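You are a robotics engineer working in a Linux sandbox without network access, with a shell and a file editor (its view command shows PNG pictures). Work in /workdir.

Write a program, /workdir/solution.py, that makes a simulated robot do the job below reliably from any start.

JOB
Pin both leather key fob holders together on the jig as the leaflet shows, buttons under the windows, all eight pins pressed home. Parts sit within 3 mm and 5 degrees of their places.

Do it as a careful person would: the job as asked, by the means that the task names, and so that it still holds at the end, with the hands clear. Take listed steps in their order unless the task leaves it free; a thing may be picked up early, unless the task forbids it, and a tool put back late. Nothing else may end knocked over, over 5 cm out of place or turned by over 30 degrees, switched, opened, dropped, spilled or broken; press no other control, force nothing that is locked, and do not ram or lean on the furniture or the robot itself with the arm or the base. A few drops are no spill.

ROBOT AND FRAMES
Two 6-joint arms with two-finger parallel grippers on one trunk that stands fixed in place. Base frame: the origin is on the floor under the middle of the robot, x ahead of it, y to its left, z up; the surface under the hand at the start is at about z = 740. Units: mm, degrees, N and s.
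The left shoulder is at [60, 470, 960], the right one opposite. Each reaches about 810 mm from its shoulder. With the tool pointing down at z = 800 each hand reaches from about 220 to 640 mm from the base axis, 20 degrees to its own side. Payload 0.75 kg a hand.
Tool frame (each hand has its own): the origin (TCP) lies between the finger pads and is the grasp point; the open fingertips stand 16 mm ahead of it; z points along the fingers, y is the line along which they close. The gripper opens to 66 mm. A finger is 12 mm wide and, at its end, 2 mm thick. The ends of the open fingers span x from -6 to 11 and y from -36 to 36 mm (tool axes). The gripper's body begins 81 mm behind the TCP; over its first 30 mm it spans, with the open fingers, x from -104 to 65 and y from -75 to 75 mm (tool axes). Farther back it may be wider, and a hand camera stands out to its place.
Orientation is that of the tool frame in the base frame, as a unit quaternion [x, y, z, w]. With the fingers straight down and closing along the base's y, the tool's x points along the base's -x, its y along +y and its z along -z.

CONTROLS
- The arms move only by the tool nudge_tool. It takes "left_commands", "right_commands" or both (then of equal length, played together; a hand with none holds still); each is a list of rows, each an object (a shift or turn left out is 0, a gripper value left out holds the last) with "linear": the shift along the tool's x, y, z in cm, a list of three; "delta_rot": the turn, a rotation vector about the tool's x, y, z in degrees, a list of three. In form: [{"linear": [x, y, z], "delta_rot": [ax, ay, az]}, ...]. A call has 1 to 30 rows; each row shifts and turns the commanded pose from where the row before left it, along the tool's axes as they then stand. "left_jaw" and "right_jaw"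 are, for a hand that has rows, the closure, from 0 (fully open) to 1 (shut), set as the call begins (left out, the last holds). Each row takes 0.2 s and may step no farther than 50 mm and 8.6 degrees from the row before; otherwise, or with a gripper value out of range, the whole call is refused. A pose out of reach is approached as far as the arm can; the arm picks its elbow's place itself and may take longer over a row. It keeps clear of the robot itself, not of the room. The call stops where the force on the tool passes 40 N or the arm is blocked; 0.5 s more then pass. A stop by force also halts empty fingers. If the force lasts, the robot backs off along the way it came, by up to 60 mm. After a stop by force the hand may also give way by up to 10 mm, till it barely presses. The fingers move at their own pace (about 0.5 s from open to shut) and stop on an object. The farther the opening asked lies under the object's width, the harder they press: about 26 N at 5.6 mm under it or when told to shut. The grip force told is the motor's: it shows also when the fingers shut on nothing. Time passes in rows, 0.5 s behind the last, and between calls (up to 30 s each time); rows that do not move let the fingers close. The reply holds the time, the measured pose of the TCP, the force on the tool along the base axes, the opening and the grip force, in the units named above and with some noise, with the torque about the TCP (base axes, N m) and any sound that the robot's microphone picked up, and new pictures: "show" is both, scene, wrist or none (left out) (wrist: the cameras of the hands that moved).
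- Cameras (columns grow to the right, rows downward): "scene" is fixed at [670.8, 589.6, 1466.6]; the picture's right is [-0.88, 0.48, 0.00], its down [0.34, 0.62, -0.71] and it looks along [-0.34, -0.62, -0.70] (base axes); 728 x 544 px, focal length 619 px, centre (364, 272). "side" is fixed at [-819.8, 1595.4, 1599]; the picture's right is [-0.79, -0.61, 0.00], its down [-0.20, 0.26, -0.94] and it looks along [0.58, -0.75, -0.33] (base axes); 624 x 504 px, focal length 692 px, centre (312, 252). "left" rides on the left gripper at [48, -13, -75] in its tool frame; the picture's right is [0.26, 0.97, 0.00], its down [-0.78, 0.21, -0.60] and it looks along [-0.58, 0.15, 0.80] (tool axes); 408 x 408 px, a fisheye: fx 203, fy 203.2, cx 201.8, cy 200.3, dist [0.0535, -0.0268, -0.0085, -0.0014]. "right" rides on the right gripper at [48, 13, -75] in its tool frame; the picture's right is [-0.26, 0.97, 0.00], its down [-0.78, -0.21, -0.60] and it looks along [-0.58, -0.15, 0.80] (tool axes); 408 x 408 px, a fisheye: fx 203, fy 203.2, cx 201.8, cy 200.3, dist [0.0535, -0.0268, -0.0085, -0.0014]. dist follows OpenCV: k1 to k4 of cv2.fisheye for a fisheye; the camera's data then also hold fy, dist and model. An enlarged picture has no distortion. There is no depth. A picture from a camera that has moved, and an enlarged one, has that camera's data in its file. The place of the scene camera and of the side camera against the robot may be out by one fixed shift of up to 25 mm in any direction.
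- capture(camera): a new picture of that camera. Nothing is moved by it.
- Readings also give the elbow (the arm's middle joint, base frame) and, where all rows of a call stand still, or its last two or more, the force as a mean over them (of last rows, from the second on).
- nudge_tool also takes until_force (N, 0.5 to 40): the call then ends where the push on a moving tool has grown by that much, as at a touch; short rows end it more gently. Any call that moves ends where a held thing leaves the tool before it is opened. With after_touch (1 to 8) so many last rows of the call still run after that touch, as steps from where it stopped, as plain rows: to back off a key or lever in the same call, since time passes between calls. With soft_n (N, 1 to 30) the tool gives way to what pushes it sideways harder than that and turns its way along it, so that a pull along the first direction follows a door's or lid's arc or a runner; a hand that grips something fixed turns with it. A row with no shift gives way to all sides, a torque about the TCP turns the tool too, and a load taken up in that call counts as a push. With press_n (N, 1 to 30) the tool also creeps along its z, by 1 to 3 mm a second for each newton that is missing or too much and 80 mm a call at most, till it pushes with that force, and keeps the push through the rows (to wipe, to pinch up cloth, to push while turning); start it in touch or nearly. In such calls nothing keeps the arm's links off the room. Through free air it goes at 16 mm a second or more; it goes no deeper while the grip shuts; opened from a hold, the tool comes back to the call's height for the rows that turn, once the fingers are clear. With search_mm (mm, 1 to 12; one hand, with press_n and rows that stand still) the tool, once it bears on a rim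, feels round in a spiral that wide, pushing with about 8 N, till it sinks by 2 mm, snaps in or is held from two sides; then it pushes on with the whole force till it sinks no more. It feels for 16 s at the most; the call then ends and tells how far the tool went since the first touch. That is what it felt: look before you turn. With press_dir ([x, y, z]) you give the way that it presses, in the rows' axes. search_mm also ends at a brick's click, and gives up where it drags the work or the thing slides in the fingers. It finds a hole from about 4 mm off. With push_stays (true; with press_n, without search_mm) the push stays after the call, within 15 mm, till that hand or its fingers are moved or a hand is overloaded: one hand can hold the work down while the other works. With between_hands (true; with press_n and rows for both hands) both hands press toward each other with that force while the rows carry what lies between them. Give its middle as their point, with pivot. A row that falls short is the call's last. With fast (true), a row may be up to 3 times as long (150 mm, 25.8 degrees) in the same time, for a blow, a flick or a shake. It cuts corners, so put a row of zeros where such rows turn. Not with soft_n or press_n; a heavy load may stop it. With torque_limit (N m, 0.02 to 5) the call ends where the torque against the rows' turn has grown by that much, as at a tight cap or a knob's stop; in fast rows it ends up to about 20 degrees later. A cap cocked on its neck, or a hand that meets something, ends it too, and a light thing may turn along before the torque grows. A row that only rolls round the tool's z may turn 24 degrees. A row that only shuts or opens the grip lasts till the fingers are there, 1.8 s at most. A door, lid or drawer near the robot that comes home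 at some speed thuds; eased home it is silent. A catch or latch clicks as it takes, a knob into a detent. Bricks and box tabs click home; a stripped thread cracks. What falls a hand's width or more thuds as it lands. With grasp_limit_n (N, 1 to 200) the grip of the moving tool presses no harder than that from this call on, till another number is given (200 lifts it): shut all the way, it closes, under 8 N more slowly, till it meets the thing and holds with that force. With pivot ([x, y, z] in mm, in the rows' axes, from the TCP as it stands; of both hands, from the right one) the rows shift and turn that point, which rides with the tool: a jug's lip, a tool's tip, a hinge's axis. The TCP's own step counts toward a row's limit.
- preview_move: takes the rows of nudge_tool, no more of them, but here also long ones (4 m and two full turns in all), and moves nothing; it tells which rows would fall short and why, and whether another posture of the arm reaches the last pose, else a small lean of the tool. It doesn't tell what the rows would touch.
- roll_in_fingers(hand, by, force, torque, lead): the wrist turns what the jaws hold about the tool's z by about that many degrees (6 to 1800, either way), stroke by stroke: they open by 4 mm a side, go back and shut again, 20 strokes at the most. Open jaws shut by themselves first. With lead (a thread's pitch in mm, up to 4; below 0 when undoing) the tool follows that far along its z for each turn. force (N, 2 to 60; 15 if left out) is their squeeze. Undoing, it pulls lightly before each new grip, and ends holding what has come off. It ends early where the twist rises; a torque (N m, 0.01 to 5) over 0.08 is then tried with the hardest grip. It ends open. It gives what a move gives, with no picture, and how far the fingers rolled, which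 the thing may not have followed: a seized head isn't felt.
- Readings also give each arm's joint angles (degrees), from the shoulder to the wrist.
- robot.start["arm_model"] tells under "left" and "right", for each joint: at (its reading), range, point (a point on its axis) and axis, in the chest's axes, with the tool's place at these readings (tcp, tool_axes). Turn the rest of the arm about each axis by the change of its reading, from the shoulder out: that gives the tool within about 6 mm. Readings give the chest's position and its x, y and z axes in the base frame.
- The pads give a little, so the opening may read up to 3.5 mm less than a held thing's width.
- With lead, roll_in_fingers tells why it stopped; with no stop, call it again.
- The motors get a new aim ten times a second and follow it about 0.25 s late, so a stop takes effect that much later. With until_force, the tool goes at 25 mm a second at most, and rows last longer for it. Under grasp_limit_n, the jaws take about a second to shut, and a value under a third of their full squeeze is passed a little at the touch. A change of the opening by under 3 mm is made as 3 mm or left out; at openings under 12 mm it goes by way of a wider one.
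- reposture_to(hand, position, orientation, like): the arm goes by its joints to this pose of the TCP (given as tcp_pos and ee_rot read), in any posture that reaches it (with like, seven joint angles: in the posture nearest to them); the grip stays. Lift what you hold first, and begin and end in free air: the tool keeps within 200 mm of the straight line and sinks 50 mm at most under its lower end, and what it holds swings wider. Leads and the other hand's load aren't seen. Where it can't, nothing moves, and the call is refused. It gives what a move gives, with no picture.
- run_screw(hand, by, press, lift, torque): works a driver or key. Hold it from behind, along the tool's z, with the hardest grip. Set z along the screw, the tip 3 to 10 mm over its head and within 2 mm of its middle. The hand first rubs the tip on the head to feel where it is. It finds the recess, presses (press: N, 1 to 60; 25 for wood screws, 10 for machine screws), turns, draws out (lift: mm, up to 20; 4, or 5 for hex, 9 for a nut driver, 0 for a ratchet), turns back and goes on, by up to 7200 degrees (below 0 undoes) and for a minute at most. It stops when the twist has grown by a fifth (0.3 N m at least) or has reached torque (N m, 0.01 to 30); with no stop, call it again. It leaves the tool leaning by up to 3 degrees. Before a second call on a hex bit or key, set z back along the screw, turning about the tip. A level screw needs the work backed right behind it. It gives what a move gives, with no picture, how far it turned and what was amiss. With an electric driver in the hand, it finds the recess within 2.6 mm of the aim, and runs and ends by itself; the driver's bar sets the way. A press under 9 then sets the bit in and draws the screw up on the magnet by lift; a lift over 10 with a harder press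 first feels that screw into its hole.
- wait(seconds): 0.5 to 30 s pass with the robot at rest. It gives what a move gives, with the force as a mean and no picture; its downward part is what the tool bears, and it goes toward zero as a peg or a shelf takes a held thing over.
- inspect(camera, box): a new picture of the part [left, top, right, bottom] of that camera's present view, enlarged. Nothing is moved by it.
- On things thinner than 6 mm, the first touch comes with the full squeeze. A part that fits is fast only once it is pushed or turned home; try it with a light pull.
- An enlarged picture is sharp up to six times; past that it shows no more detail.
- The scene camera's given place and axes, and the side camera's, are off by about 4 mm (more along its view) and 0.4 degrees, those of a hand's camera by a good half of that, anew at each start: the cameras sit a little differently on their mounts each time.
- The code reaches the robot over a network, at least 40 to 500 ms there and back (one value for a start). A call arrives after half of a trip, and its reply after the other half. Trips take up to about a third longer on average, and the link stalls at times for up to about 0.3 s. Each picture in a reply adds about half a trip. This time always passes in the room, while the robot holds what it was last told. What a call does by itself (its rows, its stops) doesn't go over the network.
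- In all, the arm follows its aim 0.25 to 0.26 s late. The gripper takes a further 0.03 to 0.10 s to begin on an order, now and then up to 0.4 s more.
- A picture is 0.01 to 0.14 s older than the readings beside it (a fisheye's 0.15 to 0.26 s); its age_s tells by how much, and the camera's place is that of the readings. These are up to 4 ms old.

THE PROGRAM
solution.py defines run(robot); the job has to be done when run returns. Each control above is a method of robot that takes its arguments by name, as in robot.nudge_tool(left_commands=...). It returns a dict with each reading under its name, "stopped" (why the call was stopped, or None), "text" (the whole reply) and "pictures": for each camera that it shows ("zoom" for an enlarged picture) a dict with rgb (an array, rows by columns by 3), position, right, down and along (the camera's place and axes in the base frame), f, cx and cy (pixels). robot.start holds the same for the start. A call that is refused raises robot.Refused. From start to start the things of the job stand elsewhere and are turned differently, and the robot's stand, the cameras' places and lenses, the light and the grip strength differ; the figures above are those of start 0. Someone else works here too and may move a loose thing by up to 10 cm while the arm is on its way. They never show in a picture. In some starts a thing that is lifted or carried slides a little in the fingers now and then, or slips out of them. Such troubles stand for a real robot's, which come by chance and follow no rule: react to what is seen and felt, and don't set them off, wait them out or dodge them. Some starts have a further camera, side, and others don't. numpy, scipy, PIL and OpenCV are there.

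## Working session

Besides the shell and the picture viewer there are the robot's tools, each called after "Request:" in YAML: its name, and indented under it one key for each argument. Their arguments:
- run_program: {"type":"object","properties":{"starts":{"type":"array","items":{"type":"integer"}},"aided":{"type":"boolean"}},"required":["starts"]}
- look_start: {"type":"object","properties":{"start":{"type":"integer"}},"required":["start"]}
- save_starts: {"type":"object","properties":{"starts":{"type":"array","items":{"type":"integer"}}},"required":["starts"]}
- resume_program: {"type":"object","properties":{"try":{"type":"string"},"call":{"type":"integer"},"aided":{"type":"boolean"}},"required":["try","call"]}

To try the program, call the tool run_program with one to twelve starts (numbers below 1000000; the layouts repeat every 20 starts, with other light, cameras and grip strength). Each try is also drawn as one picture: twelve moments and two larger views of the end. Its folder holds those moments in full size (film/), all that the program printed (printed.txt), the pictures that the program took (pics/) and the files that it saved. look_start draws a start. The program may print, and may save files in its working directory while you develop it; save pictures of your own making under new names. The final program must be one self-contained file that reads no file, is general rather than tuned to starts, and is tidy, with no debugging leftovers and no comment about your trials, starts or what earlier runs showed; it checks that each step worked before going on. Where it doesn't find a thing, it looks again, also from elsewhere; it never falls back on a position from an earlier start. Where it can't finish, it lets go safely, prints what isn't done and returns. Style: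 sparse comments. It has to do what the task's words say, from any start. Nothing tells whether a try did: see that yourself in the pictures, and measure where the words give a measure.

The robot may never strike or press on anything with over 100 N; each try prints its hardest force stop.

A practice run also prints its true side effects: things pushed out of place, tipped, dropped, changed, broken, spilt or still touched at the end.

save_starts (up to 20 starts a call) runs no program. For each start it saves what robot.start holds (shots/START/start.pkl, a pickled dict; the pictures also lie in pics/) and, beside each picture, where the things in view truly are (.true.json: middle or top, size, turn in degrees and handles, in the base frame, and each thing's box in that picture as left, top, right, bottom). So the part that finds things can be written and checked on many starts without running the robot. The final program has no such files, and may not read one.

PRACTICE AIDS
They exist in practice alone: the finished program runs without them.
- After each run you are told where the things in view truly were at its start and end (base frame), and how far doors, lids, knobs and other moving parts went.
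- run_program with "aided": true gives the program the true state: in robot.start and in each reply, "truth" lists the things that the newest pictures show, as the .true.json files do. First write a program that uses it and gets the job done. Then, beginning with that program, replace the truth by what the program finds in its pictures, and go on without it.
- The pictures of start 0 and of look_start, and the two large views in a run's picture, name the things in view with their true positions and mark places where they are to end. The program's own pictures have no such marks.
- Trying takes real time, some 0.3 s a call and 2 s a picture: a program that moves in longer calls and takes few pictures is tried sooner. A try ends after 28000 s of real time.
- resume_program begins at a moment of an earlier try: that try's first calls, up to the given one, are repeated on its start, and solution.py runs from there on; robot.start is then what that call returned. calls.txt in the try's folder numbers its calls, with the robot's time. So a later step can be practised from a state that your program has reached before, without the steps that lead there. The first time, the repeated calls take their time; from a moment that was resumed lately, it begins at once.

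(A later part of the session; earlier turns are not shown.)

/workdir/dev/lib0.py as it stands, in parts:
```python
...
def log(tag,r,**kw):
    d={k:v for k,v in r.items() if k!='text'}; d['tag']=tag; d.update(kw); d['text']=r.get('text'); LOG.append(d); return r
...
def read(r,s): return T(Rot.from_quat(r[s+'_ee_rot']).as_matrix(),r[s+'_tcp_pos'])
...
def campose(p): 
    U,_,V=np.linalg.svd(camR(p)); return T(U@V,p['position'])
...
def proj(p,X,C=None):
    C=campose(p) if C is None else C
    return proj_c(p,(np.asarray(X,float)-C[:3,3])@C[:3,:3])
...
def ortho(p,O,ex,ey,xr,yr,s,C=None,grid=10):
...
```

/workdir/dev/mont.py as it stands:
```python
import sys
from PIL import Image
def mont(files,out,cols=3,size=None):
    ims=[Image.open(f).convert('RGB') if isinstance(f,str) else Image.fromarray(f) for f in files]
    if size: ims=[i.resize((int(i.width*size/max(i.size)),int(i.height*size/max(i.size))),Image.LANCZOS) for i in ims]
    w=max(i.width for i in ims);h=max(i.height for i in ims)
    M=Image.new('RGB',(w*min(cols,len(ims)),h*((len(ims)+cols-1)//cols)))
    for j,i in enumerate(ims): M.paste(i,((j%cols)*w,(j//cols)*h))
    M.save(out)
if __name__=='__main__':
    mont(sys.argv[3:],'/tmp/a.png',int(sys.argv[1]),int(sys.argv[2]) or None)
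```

View /tmp/a.png

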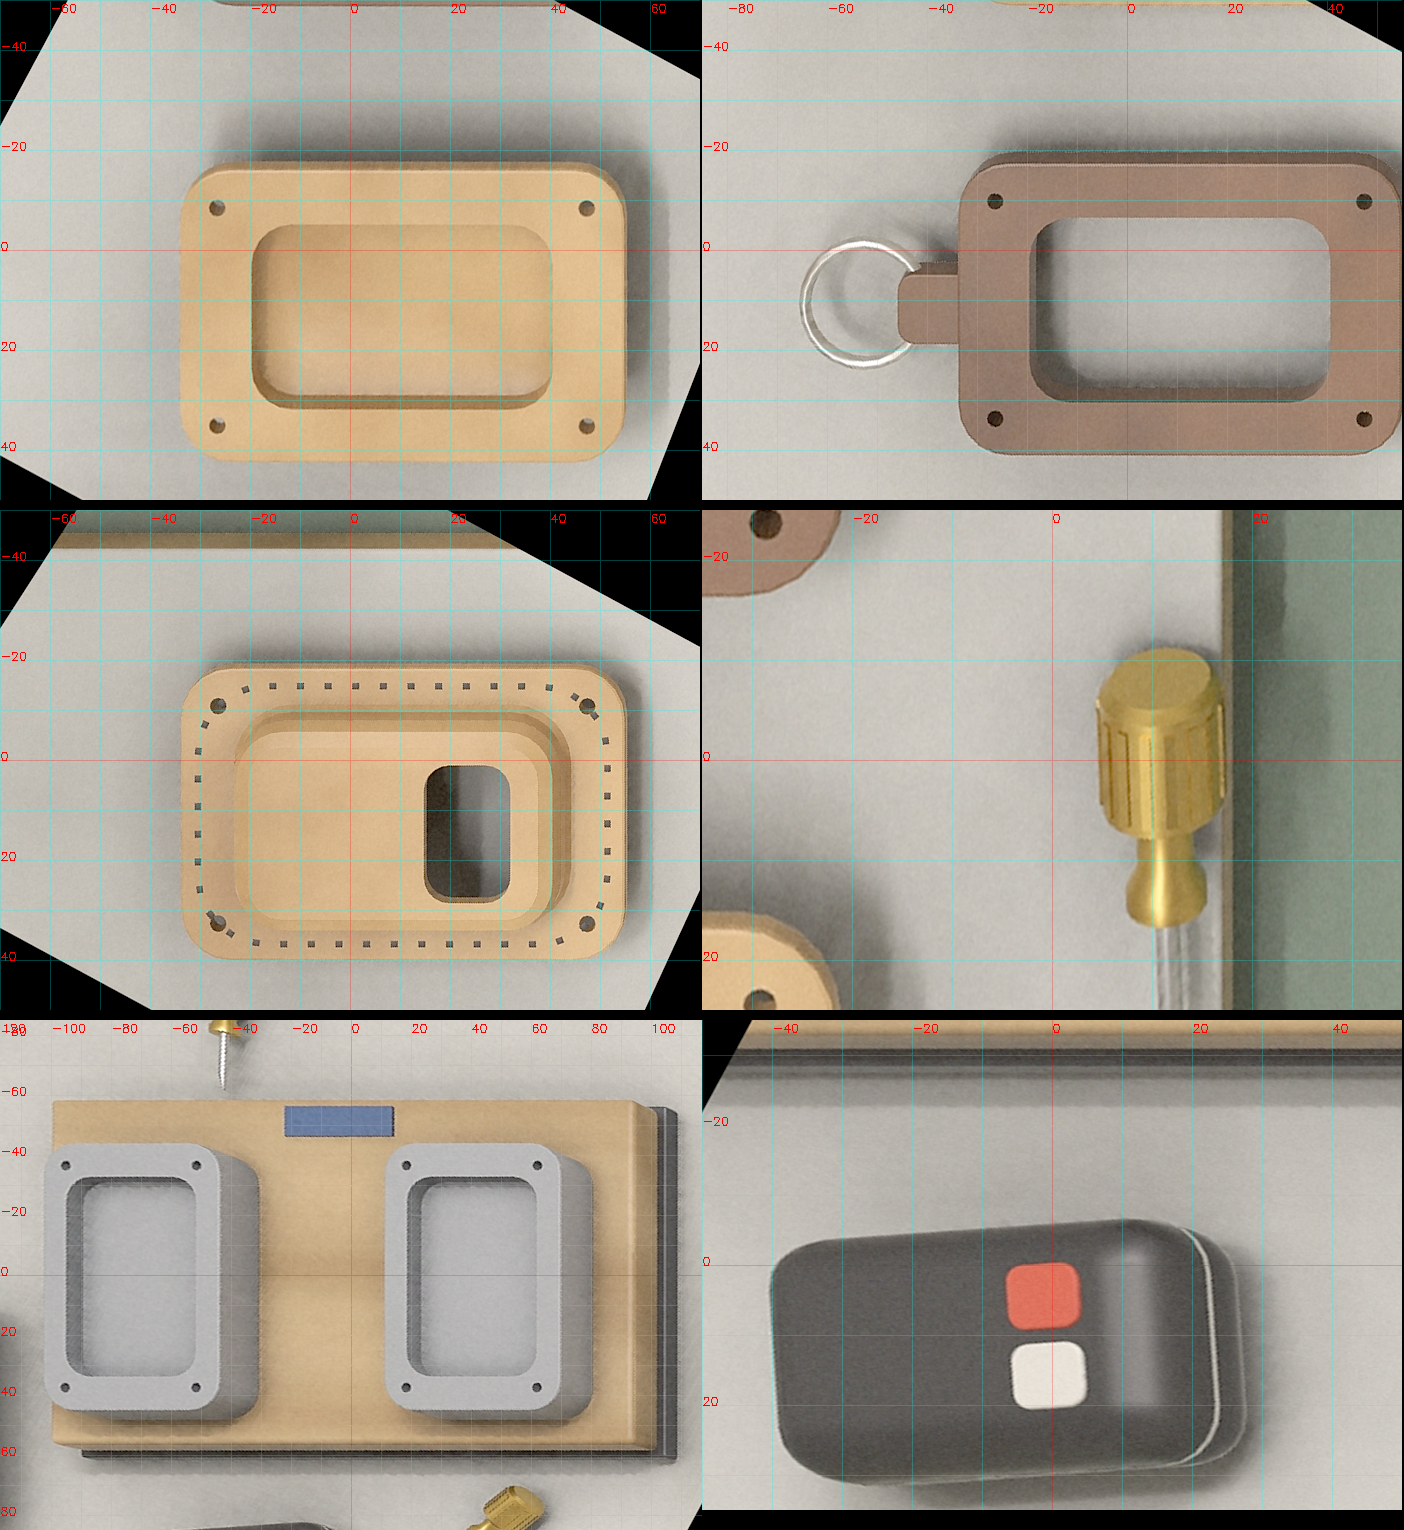

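```bash
cd /workdir; cat > /tmp/t.py <<'EOF'
import sys; sys.path.insert(0,'dev')
from lib0 import *
from mont import mont
import json
ex=np.array([1.,0,0]);ey=np.array([0,-1.,0])
ims=[]
for i in (10,):
    st=pickle.load(open(f'shots/{i}/start.pkl','rb'));p=st['pictures']['scene']
    th=json.load(open(f'shots/{i}/pics/000_scene.true.json'))['things']
    from scipy.optimize import least_squares
    def res(x):
        C=campose(p);C[:3,3]+=x[:3];C[:3,:3]=Rot.from_rotvec(x[3:]).as_matrix()@C[:3,:3];o=[]
        for t in th:
            if 'shell' in t['name']:
                X=np.array([[a,b,c] for a in(-.5,.5) for b in (-.5,.5) for c in (-.5,.5)])*t['size']+t['centre']
                uv=proj(p,X,C);o+=list(np.r_[uv.min(0),uv.max(0)].reshape(2,2).mean(0)-np.reshape(t['box'],(2,2)).mean(0))
        res.C=C
        return np.r_[o,x[:3]/20,x[3:]/.01]
    s=least_squares(res,np.zeros(6));print(s.x,res(s.x))
    ims.append(ortho(p,np.array([470,-35,752.]),-ey,-ex,(-450,450),(-330,330),1.6,C=res.C,grid=20))
mont(ims,'/tmp/a.png',1)
EOF
python3 /tmp/t.py
```

```text
[ -1.16 -10.15 -16.92  -0.01   0.    -0.  ] [ 0.12  0.96 -0.1  -0.83  0.11  1.46 -0.11 -1.59 -0.06 -0.51 -0.85 -0.72  0.07 -0.11]
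```

View /tmp/a.png

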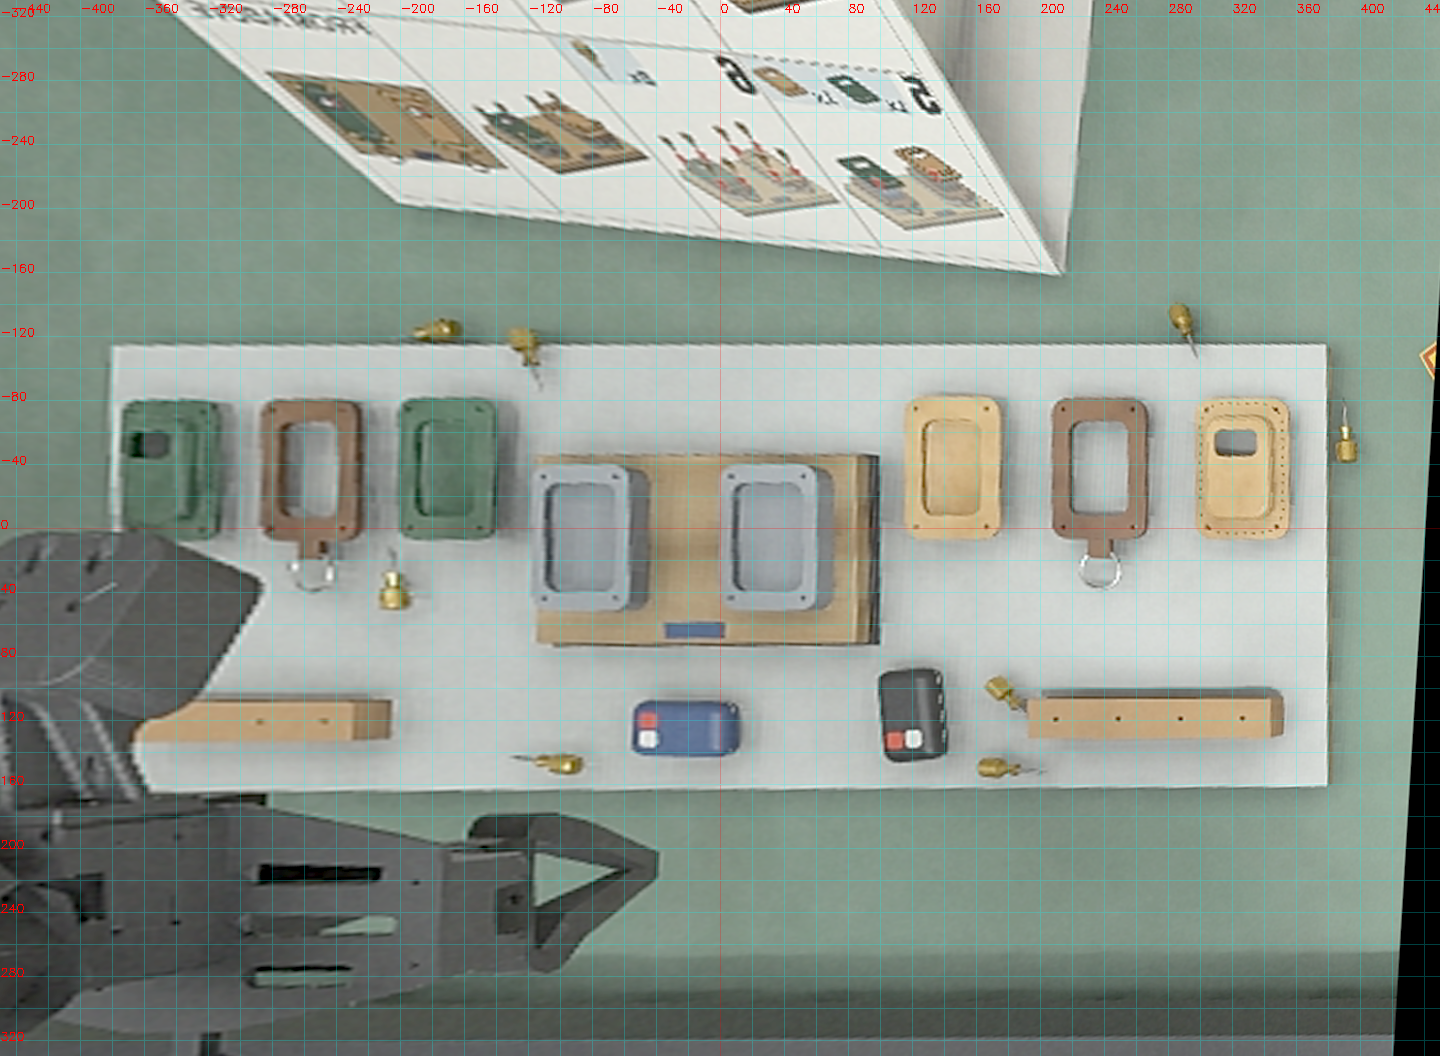

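```bash
cd /workdir; cat > /tmp/t.py <<'EOF'
import sys; sys.path.insert(0,'dev')
from lib0 import *
from PIL import Image
LG=pickle.load(open('runs/005_start0/log.pkl','rb'))
v=[r['pictures']['zoom']['rgb'] for r in LG if r['tag']=='zoom']
def c(im,x,y): return im[y-2:y+3,x-2:x+3].reshape(-1,3).mean(0)
def show(im,ref,**k):
    b=c(im,*ref); print('board',b)
    for n,p in k.items(): print('   ',n,(c(im,*p)/b))
show(v[5],(80,150),table=(200,70),wood=(240,260),nest=(150,205),label=(260,315),tan=(10,175),green=(375,130),black=(270,125),red=(244,125),white=(239,110),brass=(157,165),finger=(50,330))
show(v[10],(200,250),table=(330,60),rack=(140,140),brown=(90,330),tan=(215,385),brass=(268,78))
show(v[21],(200,250),table=(30,60),rack=(240,150),brown=(345,370),green=(215,375),blue=(370,150),brass=(140,78),red=(402,148),white=(394,128))
show(v[16],(250,80),table=(200,70-25),wood=(160,250),nest=(240,205),tan=(40,125),black=(265,140),red=(227,136),white=(230,120),brass=(142,155),finger=(50,380))
im=np.array(Image.open('shots/10/pics/000_scene.png'))
show(im,(380,230+200),table=(150,450),wood=(360,260),nest=(360,273),tan=(300,330),brown=(335,375),rack=(421,420),green=(325,203),blue=(427,262))
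EOF
python3 /tmp/t.py
```

```text
board [179.84 178.92 167.36]
    table [0.5  0.6  0.52]
    wood [0.63 0.5  0.36]
    nest [0.69 0.71 0.75]
    label [0.33 0.39 0.53]
    tan [1.08 0.84 0.55]
    green [0.31 0.45 0.34]
    black [0.21 0.2  0.2 ]
    red [1.09 0.36 0.27]
    white [1.16 1.14 1.13]
    brass [0.78 0.6  0.26]
    finger [0.17 0.16 0.15]
board [154.72 153.6  142.76]
    table [0.6  0.71 0.63]
    rack [0.97 0.72 0.48]
    brown [0.53 0.51 0.5 ]
    tan [0.94 0.69 0.42]
    brass [0.93 0.73 0.3 ]
board [176.44 180.4  175.56]
    table [0.49 0.59 0.51]
    rack [1.01 0.74 0.49]
    brown [0.44 0.43 0.43]
    green [0.24 0.34 0.26]
    blue [0.23 0.3  0.45]
    brass [0.67 0.5  0.18]
    red [1.24 0.46 0.39]
    white [1.32 1.3  1.29]
board [ 85.76 105.08  88.56]
    table [0.92 0.91 0.92]
    wood [1.79 1.22 1.05]
    nest [1.58 1.35 1.66]
    tan [2.13 1.38 1.02]
    black [0.43 0.34 0.41]
    red [2.17 0.62 0.55]
    white [2.33 1.92 2.19]
    brass [1.72 1.15 0.59]
    finger [2.06 1.71 1.98]
board [191.8  197.4  191.44]
    table [0.48 0.59 0.51]
    wood [0.6  0.47 0.32]
    nest [0.42 0.44 0.46]
    tan [0.9  0.69 0.44]
    brown [0.56 0.45 0.39]
    rack [0.87 0.64 0.43]
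    green [0.26 0.38 0.29]
    blue [0.28 0.36 0.55]
```

```bash
mkdir -p /workdir/src && cd /workdir && cat > src/a_geom.py <<'EOF'
"""Pins two leather key fob holders together on their jig.

Millimetres and degrees throughout. The arms' readings are only a first guess: every grasp and
every placing is steered by fitting a 3D model of the kit to the hand cameras' pictures.
"""
import math

import cv2
import numpy as np
from scipy.spatial import ConvexHull
from scipy.spatial.transform import Rotation

UP = np.array([0.0, 0.0, 1.0])


# ---------------------------------------------------------------- geometry

def unit(v):
    v = np.asarray(v, float)
    return v / (np.linalg.norm(v, axis=-1, keepdims=True) + 1e-12)


def turn(v):
    return cv2.Rodrigues(np.radians(np.asarray(v, float)))[0]


def turn_of(R):
    return np.degrees(Rotation.from_matrix(R).as_rotvec())


def rot_y(a):
    c, s = math.cos(math.radians(a)), math.sin(math.radians(a))
    return np.array([[c, 0, s], [0, 1, 0], [-s, 0, c]])


def rot_z(a):
    c, s = math.cos(math.radians(a)), math.sin(math.radians(a))
    return np.array([[c, -s, 0], [s, c, 0], [0, 0, 1]])


def pose(p=(0, 0, 0), R=None):
    M = np.eye(4)
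    M[:3, 3] = p
    if R is not None:
        M[:3, :3] = R
    return M


def inv(M):
    return pose(-M[:3, :3].T @ M[:3, 3], M[:3, :3].T)


def apply(M, X):
    return np.asarray(X, float) @ M[:3, :3].T + M[:3, 3]


def shifted(M, d):
    return pose(M[:3, 3] + d, M[:3, :3])


def twist(x, centre):
    """The motion that turns by x[3:] about centre and shifts by x[:3]."""
    R = turn(x[3:])
    return pose(centre + x[:3] - R @ centre, R)


def gap_between(A, B):
    """Shift and turn that lead from pose A to pose B, in base axes."""
    return np.r_[B[:3, 3] - A[:3, 3], turn_of(B[:3, :3] @ A[:3, :3].T)]


def yaw_of(M):
    return math.degrees(math.atan2(M[1, 0], M[0, 0]))


def lean_of(M):
    return math.degrees(math.acos(np.clip(M[2, 2], -1, 1)))


def wrap(a):
    return (a + 180) % 360 - 180


def frame_along(z):
    z = unit(z)
    x = unit(np.cross(UP, z)) if abs(z[2]) < 0.99 else unit(np.cross([0, 1, 0], z))
    return np.column_stack([x, np.cross(z, x), z])


def outline(a, b, r, z, centre=(0, 0), n=6):
    """A rounded rectangle of half sizes a and b, anticlockwise."""
    pts = []
    for k, (sx, sy) in enumerate(((1, 1), (-1, 1), (-1, -1), (1, -1))):
        for t in (np.linspace(0, 90, n + 1) if r > 0 else [45]):
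            t = math.radians(t + 90 * k)
            pts.append([centre[0] + sx * (a - r) + r * math.cos(t), centre[1] + sy * (b - r) + r * math.sin(t), z])
    pts = np.array(pts)
    return pts[np.linalg.norm(pts - np.roll(pts, 1, 0), axis=1) > 1e-6]


def ring(r, z, centre=(0, 0), n=24):
    t = np.arange(n) * 2 * np.pi / n
    return np.column_stack([centre[0] + r * np.cos(t), centre[1] + r * np.sin(t), np.full(n, float(z))])


def along_loop(loop, step):
    """Evenly spaced points on a closed line, and its direction at each."""
    seg = np.roll(loop, -1, 0) - loop
    length = np.linalg.norm(seg, axis=1)
    ends = np.r_[0, np.cumsum(length)]
    n = max(8, int(round(ends[-1] / step)))
    s = (np.arange(n) + 0.5) * ends[-1] / n
    i = np.searchsorted(ends, s) - 1
    return loop[i] + seg[i] * ((s - ends[i]) / length[i])[:, None], unit(seg[i])
EOF
cat > src/b_model.py <<'EOF'


# ---------------------------------------------------------------- the kit's shapes

# Colours as a share of the board's.
COLOURS = {
    "board": (1, 1, 1), "table": (.5, .6, .52), "wood": (.78, .6, .42), "ply": (.7, .55, .35),
    "nest": (.7, .72, .77), "label": (.33, .4, .55), "tan": (1, .76, .49), "green": (.28, .41, .31),
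    "brown": (.6, .42, .33), "rack": (.97, .72, .48), "black": (.2, .2, .2), "blue": (.26, .33, .5),
    "red": (1.15, .4, .3), "white": (1.25, 1.25, 1.25), "brass": (.8, .6, .24), "steel": (.85, .85, .85),
    "finger": (.15, .15, .15)}
LOG_COLOUR = {name: np.log(c) for name, c in COLOURS.items()}

TABLE_Z, BOARD_Z, NEST_Z = 740.0, 752.0, 784.0
BOARD_X, BOARD_Y = (-165.0, 115.0), 380.0
HOLES = [(x, y) for x in (36.5, -36.5) for y in (21.5, -21.5)]
FLANGE, WELT = 2.5, 5.0
PIN_HEAD, PIN_TIP = 14.0, -20.5


def planes_of(points):
    eq = ConvexHull(points).equations
    eq = eq[np.unique(np.round(eq, 3) + 0.0, axis=0, return_index=True)[1]]
    return eq[:, :3], -eq[:, 3]


def prism(a, b, r, z0, z1, centre=(0, 0)):
    return np.vstack([outline(a, b, r, z0, centre, 3), outline(a, b, r, z1, centre, 3)])


class Solid:
    """A convex piece, perhaps with a convex pocket. A smooth one is seen by its silhouette."""

    def __init__(self, points, colour, pocket=None, smooth=False):
        self.points, self.colour, self.smooth = np.array(points, float), colour, smooth
        self.normals, self.offsets = planes_of(self.points)
        self.pocket = None if pocket is None else planes_of(pocket)
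        self.centre = (self.points.min(0) + self.points.max(0)) / 2
        self.radius = np.linalg.norm(self.points - self.centre, axis=1).max()

    def hit(self, origin, rays):
        """Distance along each ray to this solid (inf for a miss) and the normal there."""
        near, far, face, _ = clip_rays(self.normals, self.offsets, origin, rays)
        normal = self.normals[face]
        if self.pocket is not None:
            p_near, p_far, _, p_face = clip_rays(*self.pocket, origin, rays)
            inside = (p_near < near) & (p_far > near)
            near = np.where(inside, p_far, near)
            normal = np.where(inside[:, None], -self.pocket[0][p_face], normal)
        return np.where((near < far) & (near > 0), near, np.inf), normal


def clip_rays(normals, offsets, origin, rays):
    slope = rays @ normals.T
    slope[np.abs(slope) < 1e-9] = 1e-9
    t = (offsets - normals @ origin) / slope
    entering, leaving = np.where(slope < 0, t, -np.inf), np.where(slope > 0, t, np.inf)
    i, j, rows = entering.argmax(1), leaving.argmin(1), np.arange(len(rays))
    return entering[rows, i], leaving[rows, j], i, j


class Shape:
    """Solids, and the lines on them that show as edges. A line with an ink encloses a flat mark."""

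    def __init__(self):
        self.solids, self.lines = [], []

    def add(self, solid):
        self.solids.append(solid)
        return self

    def line(self, loop, ink=None, step=1.0):
        points, directions = along_loop(loop, step)
        self.lines.append((points, directions, ink, np.linalg.norm(np.ptp(loop, axis=0))))
        return self

    def block(self, a, b, r, z0, z1, colour, centre=(0, 0), pocket=None, foot=True, step=1.0):
        cut = None if pocket is None else prism(*pocket[:3], pocket[3], z1 + 1, centre)
        self.add(Solid(prism(a, b, r, z0, z1, centre), colour, cut))
        self.line(outline(a, b, r, z1, centre), step=step)
        if foot:
            self.line(outline(a, b, r, z0, centre), step=step)
        if pocket is not None:
            self.line(outline(*pocket[:3], z1, centre), step=step)
            self.line(outline(*pocket[:3], max(z0, pocket[3]), centre), step=step)
        return self

    def holes(self, places, z, colour, r=1.6):
        for place in places:
            self.line(ring(r, z, place), LOG_COLOUR[colour] - 0.8, 0.5)
        return self


def board_shape():
    middle, half = sum(BOARD_X) / 2, (BOARD_X[1] - BOARD_X[0]) / 2
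    s = Shape().add(Solid(prism(700, 900, 0, TABLE_Z - 20, TABLE_Z), "table"))
    s.block(half, BOARD_Y, 0, BOARD_Z - 0.3, BOARD_Z, "board", (middle, 0), foot=False, step=3)
    return s.add(Solid(prism(half, BOARD_Y, 0, TABLE_Z, BOARD_Z - 0.3, (middle, 0)), "ply"))


def rack_shape():
    return Shape().block(12, 75, 0, 0, 22, "rack", step=2).holes([(0, y) for y in (-57, -19, 19, 57)], 22, "rack")


def jig_shape():
    s = Shape().block(59, 100, 0, -32, -28, "black", (-8, 0), step=2)
    s.block(58, 99, 0, -28, -14, "wood", (-8, 0), step=2)
    s.line(outline(5, 18, 0, -14, (-58, 0)), LOG_COLOUR["label"])
    for y in (56, -56):
        s.block(44, 29, 10, -14, 0, "nest", (0, y), (33, 21.5, 8, -7))
        s.holes([(hx, y + hy) for hx, hy in HOLES], 0, "nest")
    return s


def plain_shape(colour):
    s = Shape().block(44, 29, 10, 0, FLANGE, colour, pocket=(29.75, 18.25, 7, -4))
    s.add(Solid(prism(32.25, 20.75, 8, -6, 0), colour, prism(29.75, 18.25, 7, -4, 1)))
    return s.holes(HOLES, FLANGE, colour)


def welt_shape():
    s = Shape().block(44, 29, 10, 0, WELT, "brown", pocket=(29.75, 18.25, 7, -1))
    return s.block(8, 7, 3, 0, WELT, "brown", (-48, 0)).holes(HOLES, WELT, "brown")


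def window_shape(colour):
    s = Shape().block(44, 29, 10, 0, FLANGE, colour).holes(HOLES, FLANGE, colour)
    dome = np.vstack([prism(32.25, 20.75, 8, FLANGE, 10), outline(30.25, 18.75, 7, 12, n=3)])
    s.add(Solid(dome, colour, prism(8.5, 13.5, 4, 0, 13, (17, 0))))
    return s.line(outline(8.5, 13.5, 4, 12, (17, 0)))


def remote_shape(colour):
    body = [outline(29 - 6 * (1 - math.cos(t)), 17.5 - 6 * (1 - math.cos(t)), 9 - 6 * (1 - math.cos(t)),
                    side * (3.5 + 6 * math.sin(t)), n=4)
            for side in (1, -1) for t in np.radians([0, 22.5, 45, 67.5, 90])]
    s = Shape().add(Solid(np.vstack(body), colour, smooth=True))
    for y, ink in ((5.7, "red"), (-5.7, "white")):
        s.line(outline(5, 4.6, 2, 9.6, (17, y)), LOG_COLOUR[ink], 0.7)
    return s


def pin_shape():
    s = Shape()
    for colour, profile in (("brass", [(5, 20.5), (6, 19.5), (6, 8.5), (5, 7.5)]),
                            ("brass", [(2.7, 7.5), (2.7, 3)]),
                            ("brass", [(2.7, 3), (4, 0.5), (4, -0.5)]),
                            ("steel", [(1.2, -0.5), (1.2, -16), (0.2, PIN_TIP)])):
        s.add(Solid(np.vstack([ring(r, z, n=20) for r, z in profile]), colour, smooth=True))
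    return s


class Body:
    def __init__(self, name, shape, place):
        self.name, self.shape, self.pose = name, shape, place

    @property
    def at(self):
        return self.pose[:3, 3]
EOF
cat > src/c_vision.py <<'EOF'


# ---------------------------------------------------------------- fitting the model to pictures

class View:
    """A picture with its lens, and the camera's pose as read and as it is now believed to be."""

    def __init__(self, picture):
        self.rgb = np.asarray(picture["rgb"]).astype(np.float32)
        self.size = np.array(self.rgb.shape[1::-1])
        self.focal = np.array([picture["f"], picture.get("fy", picture["f"])], float)
        self.centre = np.array([picture["cx"], picture["cy"]], float)
        self.dist = picture["dist"] if picture.get("model") == "fisheye" else None
        u, _, vt = np.linalg.svd(np.column_stack([picture["right"], picture["down"], picture["along"]]))
        self.read = pose(picture["position"], u @ vt)
        self.pose = self.read.copy()

    def bend(self, angle):
        k, a2 = self.dist, angle * angle
        return angle * (1 + a2 * (k[0] + a2 * (k[1] + a2 * (k[2] + a2 * k[3]))))

    def project(self, X):
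        """Pixels of points in the base frame, and whether each is in the picture."""
        X = (np.asarray(X, float) - self.pose[:3, 3]) @ self.pose[:3, :3]
        side = np.hypot(X[..., 0], X[..., 1]) + 1e-9
        angle = np.arctan2(side, X[..., 2])
        capped = np.minimum(angle, 1.3)
        radius = np.tan(capped) if self.dist is None else self.bend(capped)
        uv = X[..., :2] * (radius / side)[..., None] * self.focal + self.centre
        return uv, (angle < 1.08) & np.all((uv > 3) & (uv < self.size - 3), axis=-1)

    def rays(self, uv):
        """Unit rays through pixels, in the base frame."""
        xy = (np.asarray(uv, float) - self.centre) / self.focal
        radius = np.linalg.norm(xy, axis=-1) + 1e-9
        if self.dist is None:
            angle = np.arctan(radius)
        else:
            table = np.linspace(0, 1.3, 400)
            angle = np.interp(radius, self.bend(table), table)
        d = np.concatenate([xy * (np.sin(angle) / radius)[..., None], np.cos(angle)[..., None]], axis=-1)
        return d @ self.pose[:3, :3].T

    def on_plane(self, uv, z):
        d = self.rays(uv)
        return self.pose[:3, 3] + d * ((z - self.pose[2, 3]) / np.minimum(d[..., 2], -1e-3))[..., None]

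    def sample(self, uv):
        uv = (uv - 0.5).astype(np.float32)
        return cv2.remap(self.rgb, uv[..., 0], uv[..., 1], cv2.INTER_LINEAR, borderMode=cv2.BORDER_REPLICATE)


def cast(bodies, origin, rays):
    """What each ray meets first: distance, number of the body, expected log colour."""
    depth, owner, colour = np.full(len(rays), np.inf), np.full(len(rays), -1), np.zeros((len(rays), 3))
    for k, body in enumerate(bodies):
        R = body.pose[:3, :3]
        o, d = (origin - body.at) @ R, rays @ R
        for solid in body.shape.solids:
            to = solid.centre - o
            i = np.flatnonzero(to @ to - np.maximum(d @ to, 0) ** 2 < solid.radius ** 2)
            if len(i):
                t, normal = solid.hit(o, d[i])
                first = t < depth[i]
                i = i[first]
                depth[i], owner[i] = t[first], k
                shade = 0.0 if solid.smooth else 0.4 * (np.clip(normal[first] @ R[2], 0, 1)[:, None] - 1)
                colour[i] = LOG_COLOUR[solid.colour] + shade
    return depth, owner, colour


def silhouette(solid, eye):
    local = (solid.points - eye) @ frame_along(solid.centre - eye)
    flat = (1000 * local[:, :2] / np.maximum(local[:, 2:], 1)).astype(np.float32)
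    return along_loop(solid.points[cv2.convexHull(flat, returnPoints=False)[:, 0]], 0.6)


TONE = np.array([[1 / 3, 1 / 3, 1 / 3], [1, -1, 0], [0, 1, -1]]) / np.array([[0.25], [0.1], [0.1]])


class Edges:
    """Visible edge points of some bodies in a view, each with a search line across it."""

    def __init__(self, view, bodies, scene, reach, spacing=5.0):
        self.view, eye = view, view.pose[:3, 3]
        X, D, ink, size, who, line = [], [], [], [], [], []
        for body in bodies:
            lines = body.shape.lines + [silhouette(s, apply(inv(body.pose), eye)) + (None, 99)
                                        for s in body.shape.solids if s.smooth]
            for n, (points, directions, mark, extent) in enumerate(lines):
                X.append(apply(body.pose, points))
                D.append(directions @ body.pose[:3, :3].T)
                ink.append(np.broadcast_to(np.nan if mark is None else mark, (len(points), 3)))
                size.append(np.full(len(points), extent))
                who.append(np.full(len(points), scene.index(body)))
                line.append(np.full(len(points), n))
        X, D, ink, size, who, line = (np.concatenate(a) for a in (X, D, ink, size, who, line))
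        uv, seen = view.project(X)
        marked = ~np.isnan(ink[:, 0])
        distance = np.linalg.norm(X - eye, axis=1)
        seen &= size * view.focal[0] / distance > 7
        run = np.cumsum(np.minimum(np.linalg.norm(np.diff(uv, axis=0, prepend=uv[:1]), axis=1)
                                   * np.where(marked, 2, 1), spacing) / spacing).astype(int)
        i = np.flatnonzero(seen & (np.diff(run, prepend=-1) > 0))
        X, D, ink, who, line, uv, marked, distance = (a[i] for a in (X, D, ink, who, line, uv, marked, distance))
        tangent = unit(view.project(X + 0.05 * D)[0] - uv)
        across = np.column_stack([tangent[:, 1], -tangent[:, 0]])
        inward = view.project(X + 0.05 * np.cross(UP, D))[0] - uv
        across[marked & (np.sum(inward * across, 1) < 0)] *= -1
        n = len(X)
        depth, owner, colour = cast(scene, eye, view.rays(np.vstack([uv + 1.5 * across, uv - 1.5 * across])))
        depth, owner = depth.reshape(2, n), owner.reshape(2, n)
        step = np.where(marked[:, None], ink, colour[:n]) - colour[n:]
        slack = 1.5 + 6 * distance / view.focal[0]
        mine = (owner == who) & (np.abs(depth - distance) < np.where(marked, slack, slack + 5))
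        keep = mine.any(0) & (depth.min(0) > distance - slack - np.where(marked, 0, 5)) & (owner.min(0) >= 0)
        keep &= np.linalg.norm(step @ TONE.T, axis=1) > 0.5
        self.X, self.uv, self.across, self.tangent = X[keep], uv[keep], across[keep], tangent[keep]
        self.who, self.line, self.marked = who[keep], line[keep], marked[keep]
        self.offsets = np.arange(-reach, reach + 1.0)
        if keep.any():
            self.measure(step[keep] @ TONE.T)

    def __len__(self):
        return len(self.X)

    def measure(self, expected):
        """How well each place on each search line matches the expected change of colour."""
        t = np.arange(self.offsets[0] - 2, self.offsets[-1] + 3)
        line = self.uv[:, None] + t[None, :, None] * self.across[:, None]
        side = np.where(self.marked, 0.4, 1.2)[:, None, None] * self.tangent[:, None]
        rgb = sum(self.view.sample(line + k * side) for k in (-1, 0, 1)) / 3
        tone = np.log(rgb + 6) @ TONE.T
        change = tone[:, 4:] - tone[:, :-4]
        strength = np.linalg.norm(expected, axis=1)[:, None]
        agree = np.einsum("ntc,nc->nt", change, expected) / strength
        cosine = agree / (np.linalg.norm(change, axis=2) + 1e-6)
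        self.score = np.clip(agree / np.maximum(0.6 * strength, 0.8), 0, 1) * np.clip(cosine, 0, 1) ** 2
        slope = np.linalg.norm(rgb[:, 2:] - rgb[:, :-2], axis=2)
        before, middle, after = slope[:, :-2], slope[:, 1:-1], slope[:, 2:]
        peak = (middle >= before) & (middle > after)
        self.places = self.offsets + np.where(peak, 0.5 * (before - after) / np.minimum(before - 2 * middle + after, -1e-6), 0)
        self.peaks = np.where(peak, self.score, 0)

    def jacobian(self, centre):
        """Pixels across the edge for each mm and degree that the points move about centre."""
        g = np.column_stack([np.sum((self.view.project(self.X + 0.05 * e)[0] - self.uv) * self.across, 1) / 0.05
                             for e in np.eye(3)])
        return np.hstack([g, np.radians(np.cross(self.X - centre, g))])


def search(edges, J, spread, rng):
    """The motion, within the prior's spread, that lays most edge points on matching edges."""
    score, reach = np.vstack([e.score for e in edges]), int(edges[0].offsets[-1])
    pick = rng.permutation(len(J))[:450]
    score, A = score[pick].astype(np.float32), (J[pick] @ spread).astype(np.float32)
    rows = np.arange(len(A))[None]
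    mean, root = np.zeros(spread.shape[1]), np.eye(spread.shape[1])
    for _ in range(9):
        width = float(np.clip(0.3 * np.sqrt(np.median(np.sum((A @ root) ** 2, 1))), 0.7, 6))
        field = cv2.GaussianBlur(cv2.dilate(score, np.ones((1, 2 * int(width) + 1))), (0, 1), width)
        field[:, [0, -1]] = field.mean(1, keepdims=True)
        z = mean + rng.standard_normal((700, len(mean))) @ root.T
        index = np.clip(np.rint(z.astype(np.float32) @ A.T), -reach, reach).astype(int) + reach
        merit = field[rows, index].mean(1) - 0.003 * np.sum(z * z, 1)
        best = z[np.argsort(-merit)[:35]]
        mean, root = best.mean(0), np.linalg.cholesky(1.3 * np.cov(best.T) + 1e-6 * np.eye(len(mean)))
    return mean


class Fit:
    """Outcome of a fit: share of edge points matched, their number, and the pose's information."""

    def __init__(self, share=0.0, count=0, information=None, centre=None):
        self.share, self.count, self.centre = share, count, centre
        self.information = np.zeros((6, 6)) if information is None else information


def fit(views, bodies, scene, centre, spread, move, rounds=3):
    """Finds the motion of the bodies against the views; move(M) carries out each step of it.

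    The columns of spread are one standard deviation of the motion (shift, turn about centre).
    """
    rng = np.random.default_rng(0)
    total, result = np.zeros(spread.shape[1]), Fit()
    for k in range(rounds):
        reach = 5
        if k < rounds - 1:
            probe = [Edges(v, bodies, scene, 1, 15) for v in views]
            wander = [np.linalg.norm(e.jacobian(centre) @ spread, axis=1) for e in probe if len(e)]
            if not wander:
                return Fit()
            reach = int(np.clip(2.5 * np.percentile(np.concatenate(wander), 80) / 4 ** k, 5, 90))
        edges = [e for e in (Edges(v, bodies, scene, reach) for v in views) if len(e)]
        if sum(map(len, edges)) < 8:
            return Fit()
        J = np.vstack([e.jacobian(centre) for e in edges])
        places, peaks = np.vstack([e.places for e in edges]), np.vstack([e.peaks for e in edges])
        A, rows = J @ spread, np.arange(len(J))
        z = search(edges, J, spread / 4 ** k, rng) / 4 ** k if reach > 6 else np.zeros(len(total))
        for width in (3, 2.5, 2, 1.5, 1.2, 1, 1):
            miss = places - (A @ z)[:, None]
            liking = peaks / (1 + (miss / width) ** 2) ** 2
            j = liking.argmax(1)
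            w = 0.3 * liking[rows, j]
            z = np.linalg.solve((A.T * w) @ A + np.eye(len(z)), (A.T * w) @ places[rows, j] - total)
        total += z
        move(twist(spread @ z, centre))
        matched = (np.abs(miss[rows, j]) < 1.5) & (peaks[rows, j] > 0.25)
        result = Fit(matched.mean(), int(matched.sum()), (J.T * w) @ J, centre)
    return result


def spread_of(shift, angle):
    return np.diag(np.r_[np.broadcast_to(shift, 3), np.broadcast_to(angle, 3)].astype(float))


def fit_camera(views, bodies, scene, centre, spread, rounds=3):
    def move(M):
        for view in views:
            view.pose = inv(M) @ view.pose
    return fit(views, bodies, scene, centre, spread, move, rounds)


def fit_body(views, body, scene, spread, rounds=3):
    def move(M):
        body.pose = M @ body.pose
    return fit(views, [body], scene, body.at.copy(), spread, move, rounds)
EOF
cat > dev/dbg.py <<'EOF'
import pickle, json, time, sys, glob, os
np.set_printoptions(precision=2,suppress=True,linewidth=200)
sys.path.insert(0,'/workdir/dev')
from mont import mont
def overlay(v,bodies,scene,scale=1,spacing=3):
    e=Edges(v,bodies,scene,3,spacing); im=cv2.resize(v.rgb.astype(np.uint8),None,fx=scale,fy=scale,interpolation=cv2.INTER_CUBIC)
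    if len(e):
        ok=((e.peaks>0.25)&(np.abs(e.places)<1.5)).any(1)
        for p,o in zip(e.uv,ok): cv2.circle(im,(int(round((p[0]*scale-.5)*16)),int(round((p[1]*scale-.5)*16))),14,(0,255,255) if o else (255,0,0),-1,cv2.LINE_AA,4)
    return im
EOF
cat > /tmp/t1.py <<'EOF'
def scene0(O=np.array([470,-35,0.])):
    B=lambda n,s,x,y,z:Body(n,s,pose(O+[x,y,z]))
    sc=[B('board',board_shape(),0,0,0),B('jig',jig_shape(),-5,0,NEST_Z)]
    for sg,c in((1,'tan'),(-1,'green')):
        sc+=[B('rack',rack_shape(),-120,sg*270,BOARD_Z),B('plain',plain_shape(c),35,sg*155,765),B('welt',welt_shape(),35,sg*243,759),B('window',window_shape(c),35,sg*331,759)]
    return sc
EOF
cat src/[abc]_*.py dev/dbg.py /tmp/t1.py > /tmp/t.py; cat >> /tmp/t.py <<'EOF'
LG=pickle.load(open('runs/005_start0/log.pkl','rb'))
sc=scene0();ims=[];out=[]
for i,r in enumerate(LG):
    if r['tag']=='view':
        v=View(r['pictures'][r['side']]); z=View(LG[i+1]['pictures']['zoom']); t0=time.time()
        c=np.array(r[r['side']+'_tcp_pos'])
        f=fit_camera([v],sc,sc,c,spread_of(7,3),4)
        z.pose=v.pose@inv(v.read)@z.read
        f2=fit_camera([v,z],sc,sc,c,spread_of(1,.5),2)
        D=v.pose@inv(v.read)
        print(r['side'],'%.2f %d %.2f %d %.2fs'%(f.share,f.count,f2.share,f2.count,time.time()-t0),apply(D,c)-c,turn_of(D[:3,:3]),r[r['side']+'_joint angles'])
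        ims.append(overlay(v,sc,sc));out.append((v.pose,z.pose))
mont(ims[:6]+ims[7:9]+ims[10:14],'/tmp/a.png',4)
EOF
python3 /tmp/t.py
```

```text
left 0.71 552 0.69 1022 0.17s [-1.27 -1.76 -0.59] [-5.2   3.43  3.28] [54.5, 49.8, 0.0, 54.0, -22.4, 63.7, 62.2]
left 0.60 471 0.63 931 0.15s [-2.04 -1.63 -1.03] [-5.24  2.8   3.42] [54.1, 54.0, 0.0, 53.7, -23.2, 60.0, 63.7]
left 0.66 435 0.66 845 0.17s [-3.6   2.82 -5.87] [-5.19  3.85  3.1 ] [58.4, 50.4, 0.0, 68.0, -52.7, 49.0, 89.8]
left 0.70 329 0.68 652 0.16s [-2.11  9.83 -8.27] [-3.87  5.9   3.34] [55.1, 44.8, 0.0, 85.3, -97.7, 29.8, 118.3]
left 0.69 482 0.68 1033 0.17s [14.1  15.08  3.92] [-1.76  2.61  6.65] [41.1, 39.9, 0.0, 88.7, 76.3, 22.6, -94.9]
left 0.59 593 0.58 1022 0.14s [1.07 3.17 3.66] [-5.92  3.87  3.17] [54.4, 37.0, 0.0, 85.9, -38.6, 25.4, -124.9]
left 0.70 705 0.68 1291 0.15s [ 3.71 -2.46  7.54] [-5.05  3.47  4.55] [51.1, 40.2, 0.0, 70.9, -0.5, 49.5, 91.2]
left 0.54 367 0.58 804 0.16s [-5.73 -0.24 -0.38] [-5.47  0.98  4.19] [44.0, 43.1, 0.0, 79.2, -25.6, 42.9, 60.9]
left 0.67 381 0.69 851 0.14s [-5.04  0.59  0.33] [-5.49  0.31  4.76] [35.9, 34.4, 0.0, 96.3, -27.6, 32.2, 57.1]
left 0.77 332 0.79 729 0.13s [-4.03  2.13  1.2 ] [-5.32 -0.65  5.11] [25.7, 28.0, 0.0, 108.6, -27.5, 23.6, 49.1]
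left 0.59 391 0.59 753 0.10s [-2.57 -5.43 -0.13] [-3.4  -0.94  5.56] [26.6, 31.6, 0.0, 92.5, 8.9, 74.5, 23.0]
right 0.70 487 0.68 951 0.15s [ 0.68 -6.6   0.28] [ 2.57  3.2  -1.65] [49.8, 37.4, 0.0, 76.7, -23.8, 52.1, 62.0]
right 0.63 474 0.62 902 0.17s [-0.24 -7.15  0.33] [ 2.59  2.52 -1.65] [49.4, 42.2, 0.0, 76.9, -25.5, 47.5, 64.2]
right 0.75 496 0.74 948 0.17s [ -0.29 -12.33  -3.54] [ 1.89  3.37 -2.27] [53.9, 40.2, 0.0, 88.2, -62.1, 40.2, 99.6]
right 0.75 311 0.74 610 0.16s [  4.72 -18.65  -4.66] [ 0.93  3.69 -2.83] [49.7, 37.2, 0.0, 101.3, -117.7, 28.6, 136.9]
right 0.67 445 0.65 964 0.20s [ 15.23 -15.26   4.99] [ 1.13  0.78 -3.45] [34.2, 33.9, 0.0, 100.4, 85.5, 26.9, -110.1]
right 0.56 592 0.52 957 0.17s [ 3.08 -5.95  4.22] [ 3.    2.68 -1.65] [48.8, 28.7, 0.0, 101.5, -46.4, 16.9, -120.0]
right 0.73 722 0.70 1330 0.16s [ 2.97 -4.24  6.59] [ 2.97  3.   -2.02] [45.6, 30.7, 0.0, 87.7, 2.4, 42.5, 84.0]
right 0.62 429 0.62 865 0.17s [-4.15 -8.08  0.76] [ 2.73  1.08 -2.18] [37.8, 35.9, 0.0, 93.4, -27.5, 34.1, 58.2]
right 0.64 365 0.62 746 0.15s [-3.79 -8.62  0.94] [ 2.68  0.35 -2.53] [27.9, 28.9, 0.0, 106.4, -27.7, 25.3, 51.0]
right 0.77 329 0.75 635 0.13s [-3.08 -9.65  1.57] [ 2.47 -0.35 -2.77] [16.0, 24.8, 0.0, 114.4, -22.6, 18.4, 36.1]
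right 0.63 445 0.66 837 0.11s [-2.33 -0.57  2.6 ] [ 3.2  -0.16 -2.24] [18.1, 27.7, 0.0, 99.6, 6.3, 72.2, 15.4]
```

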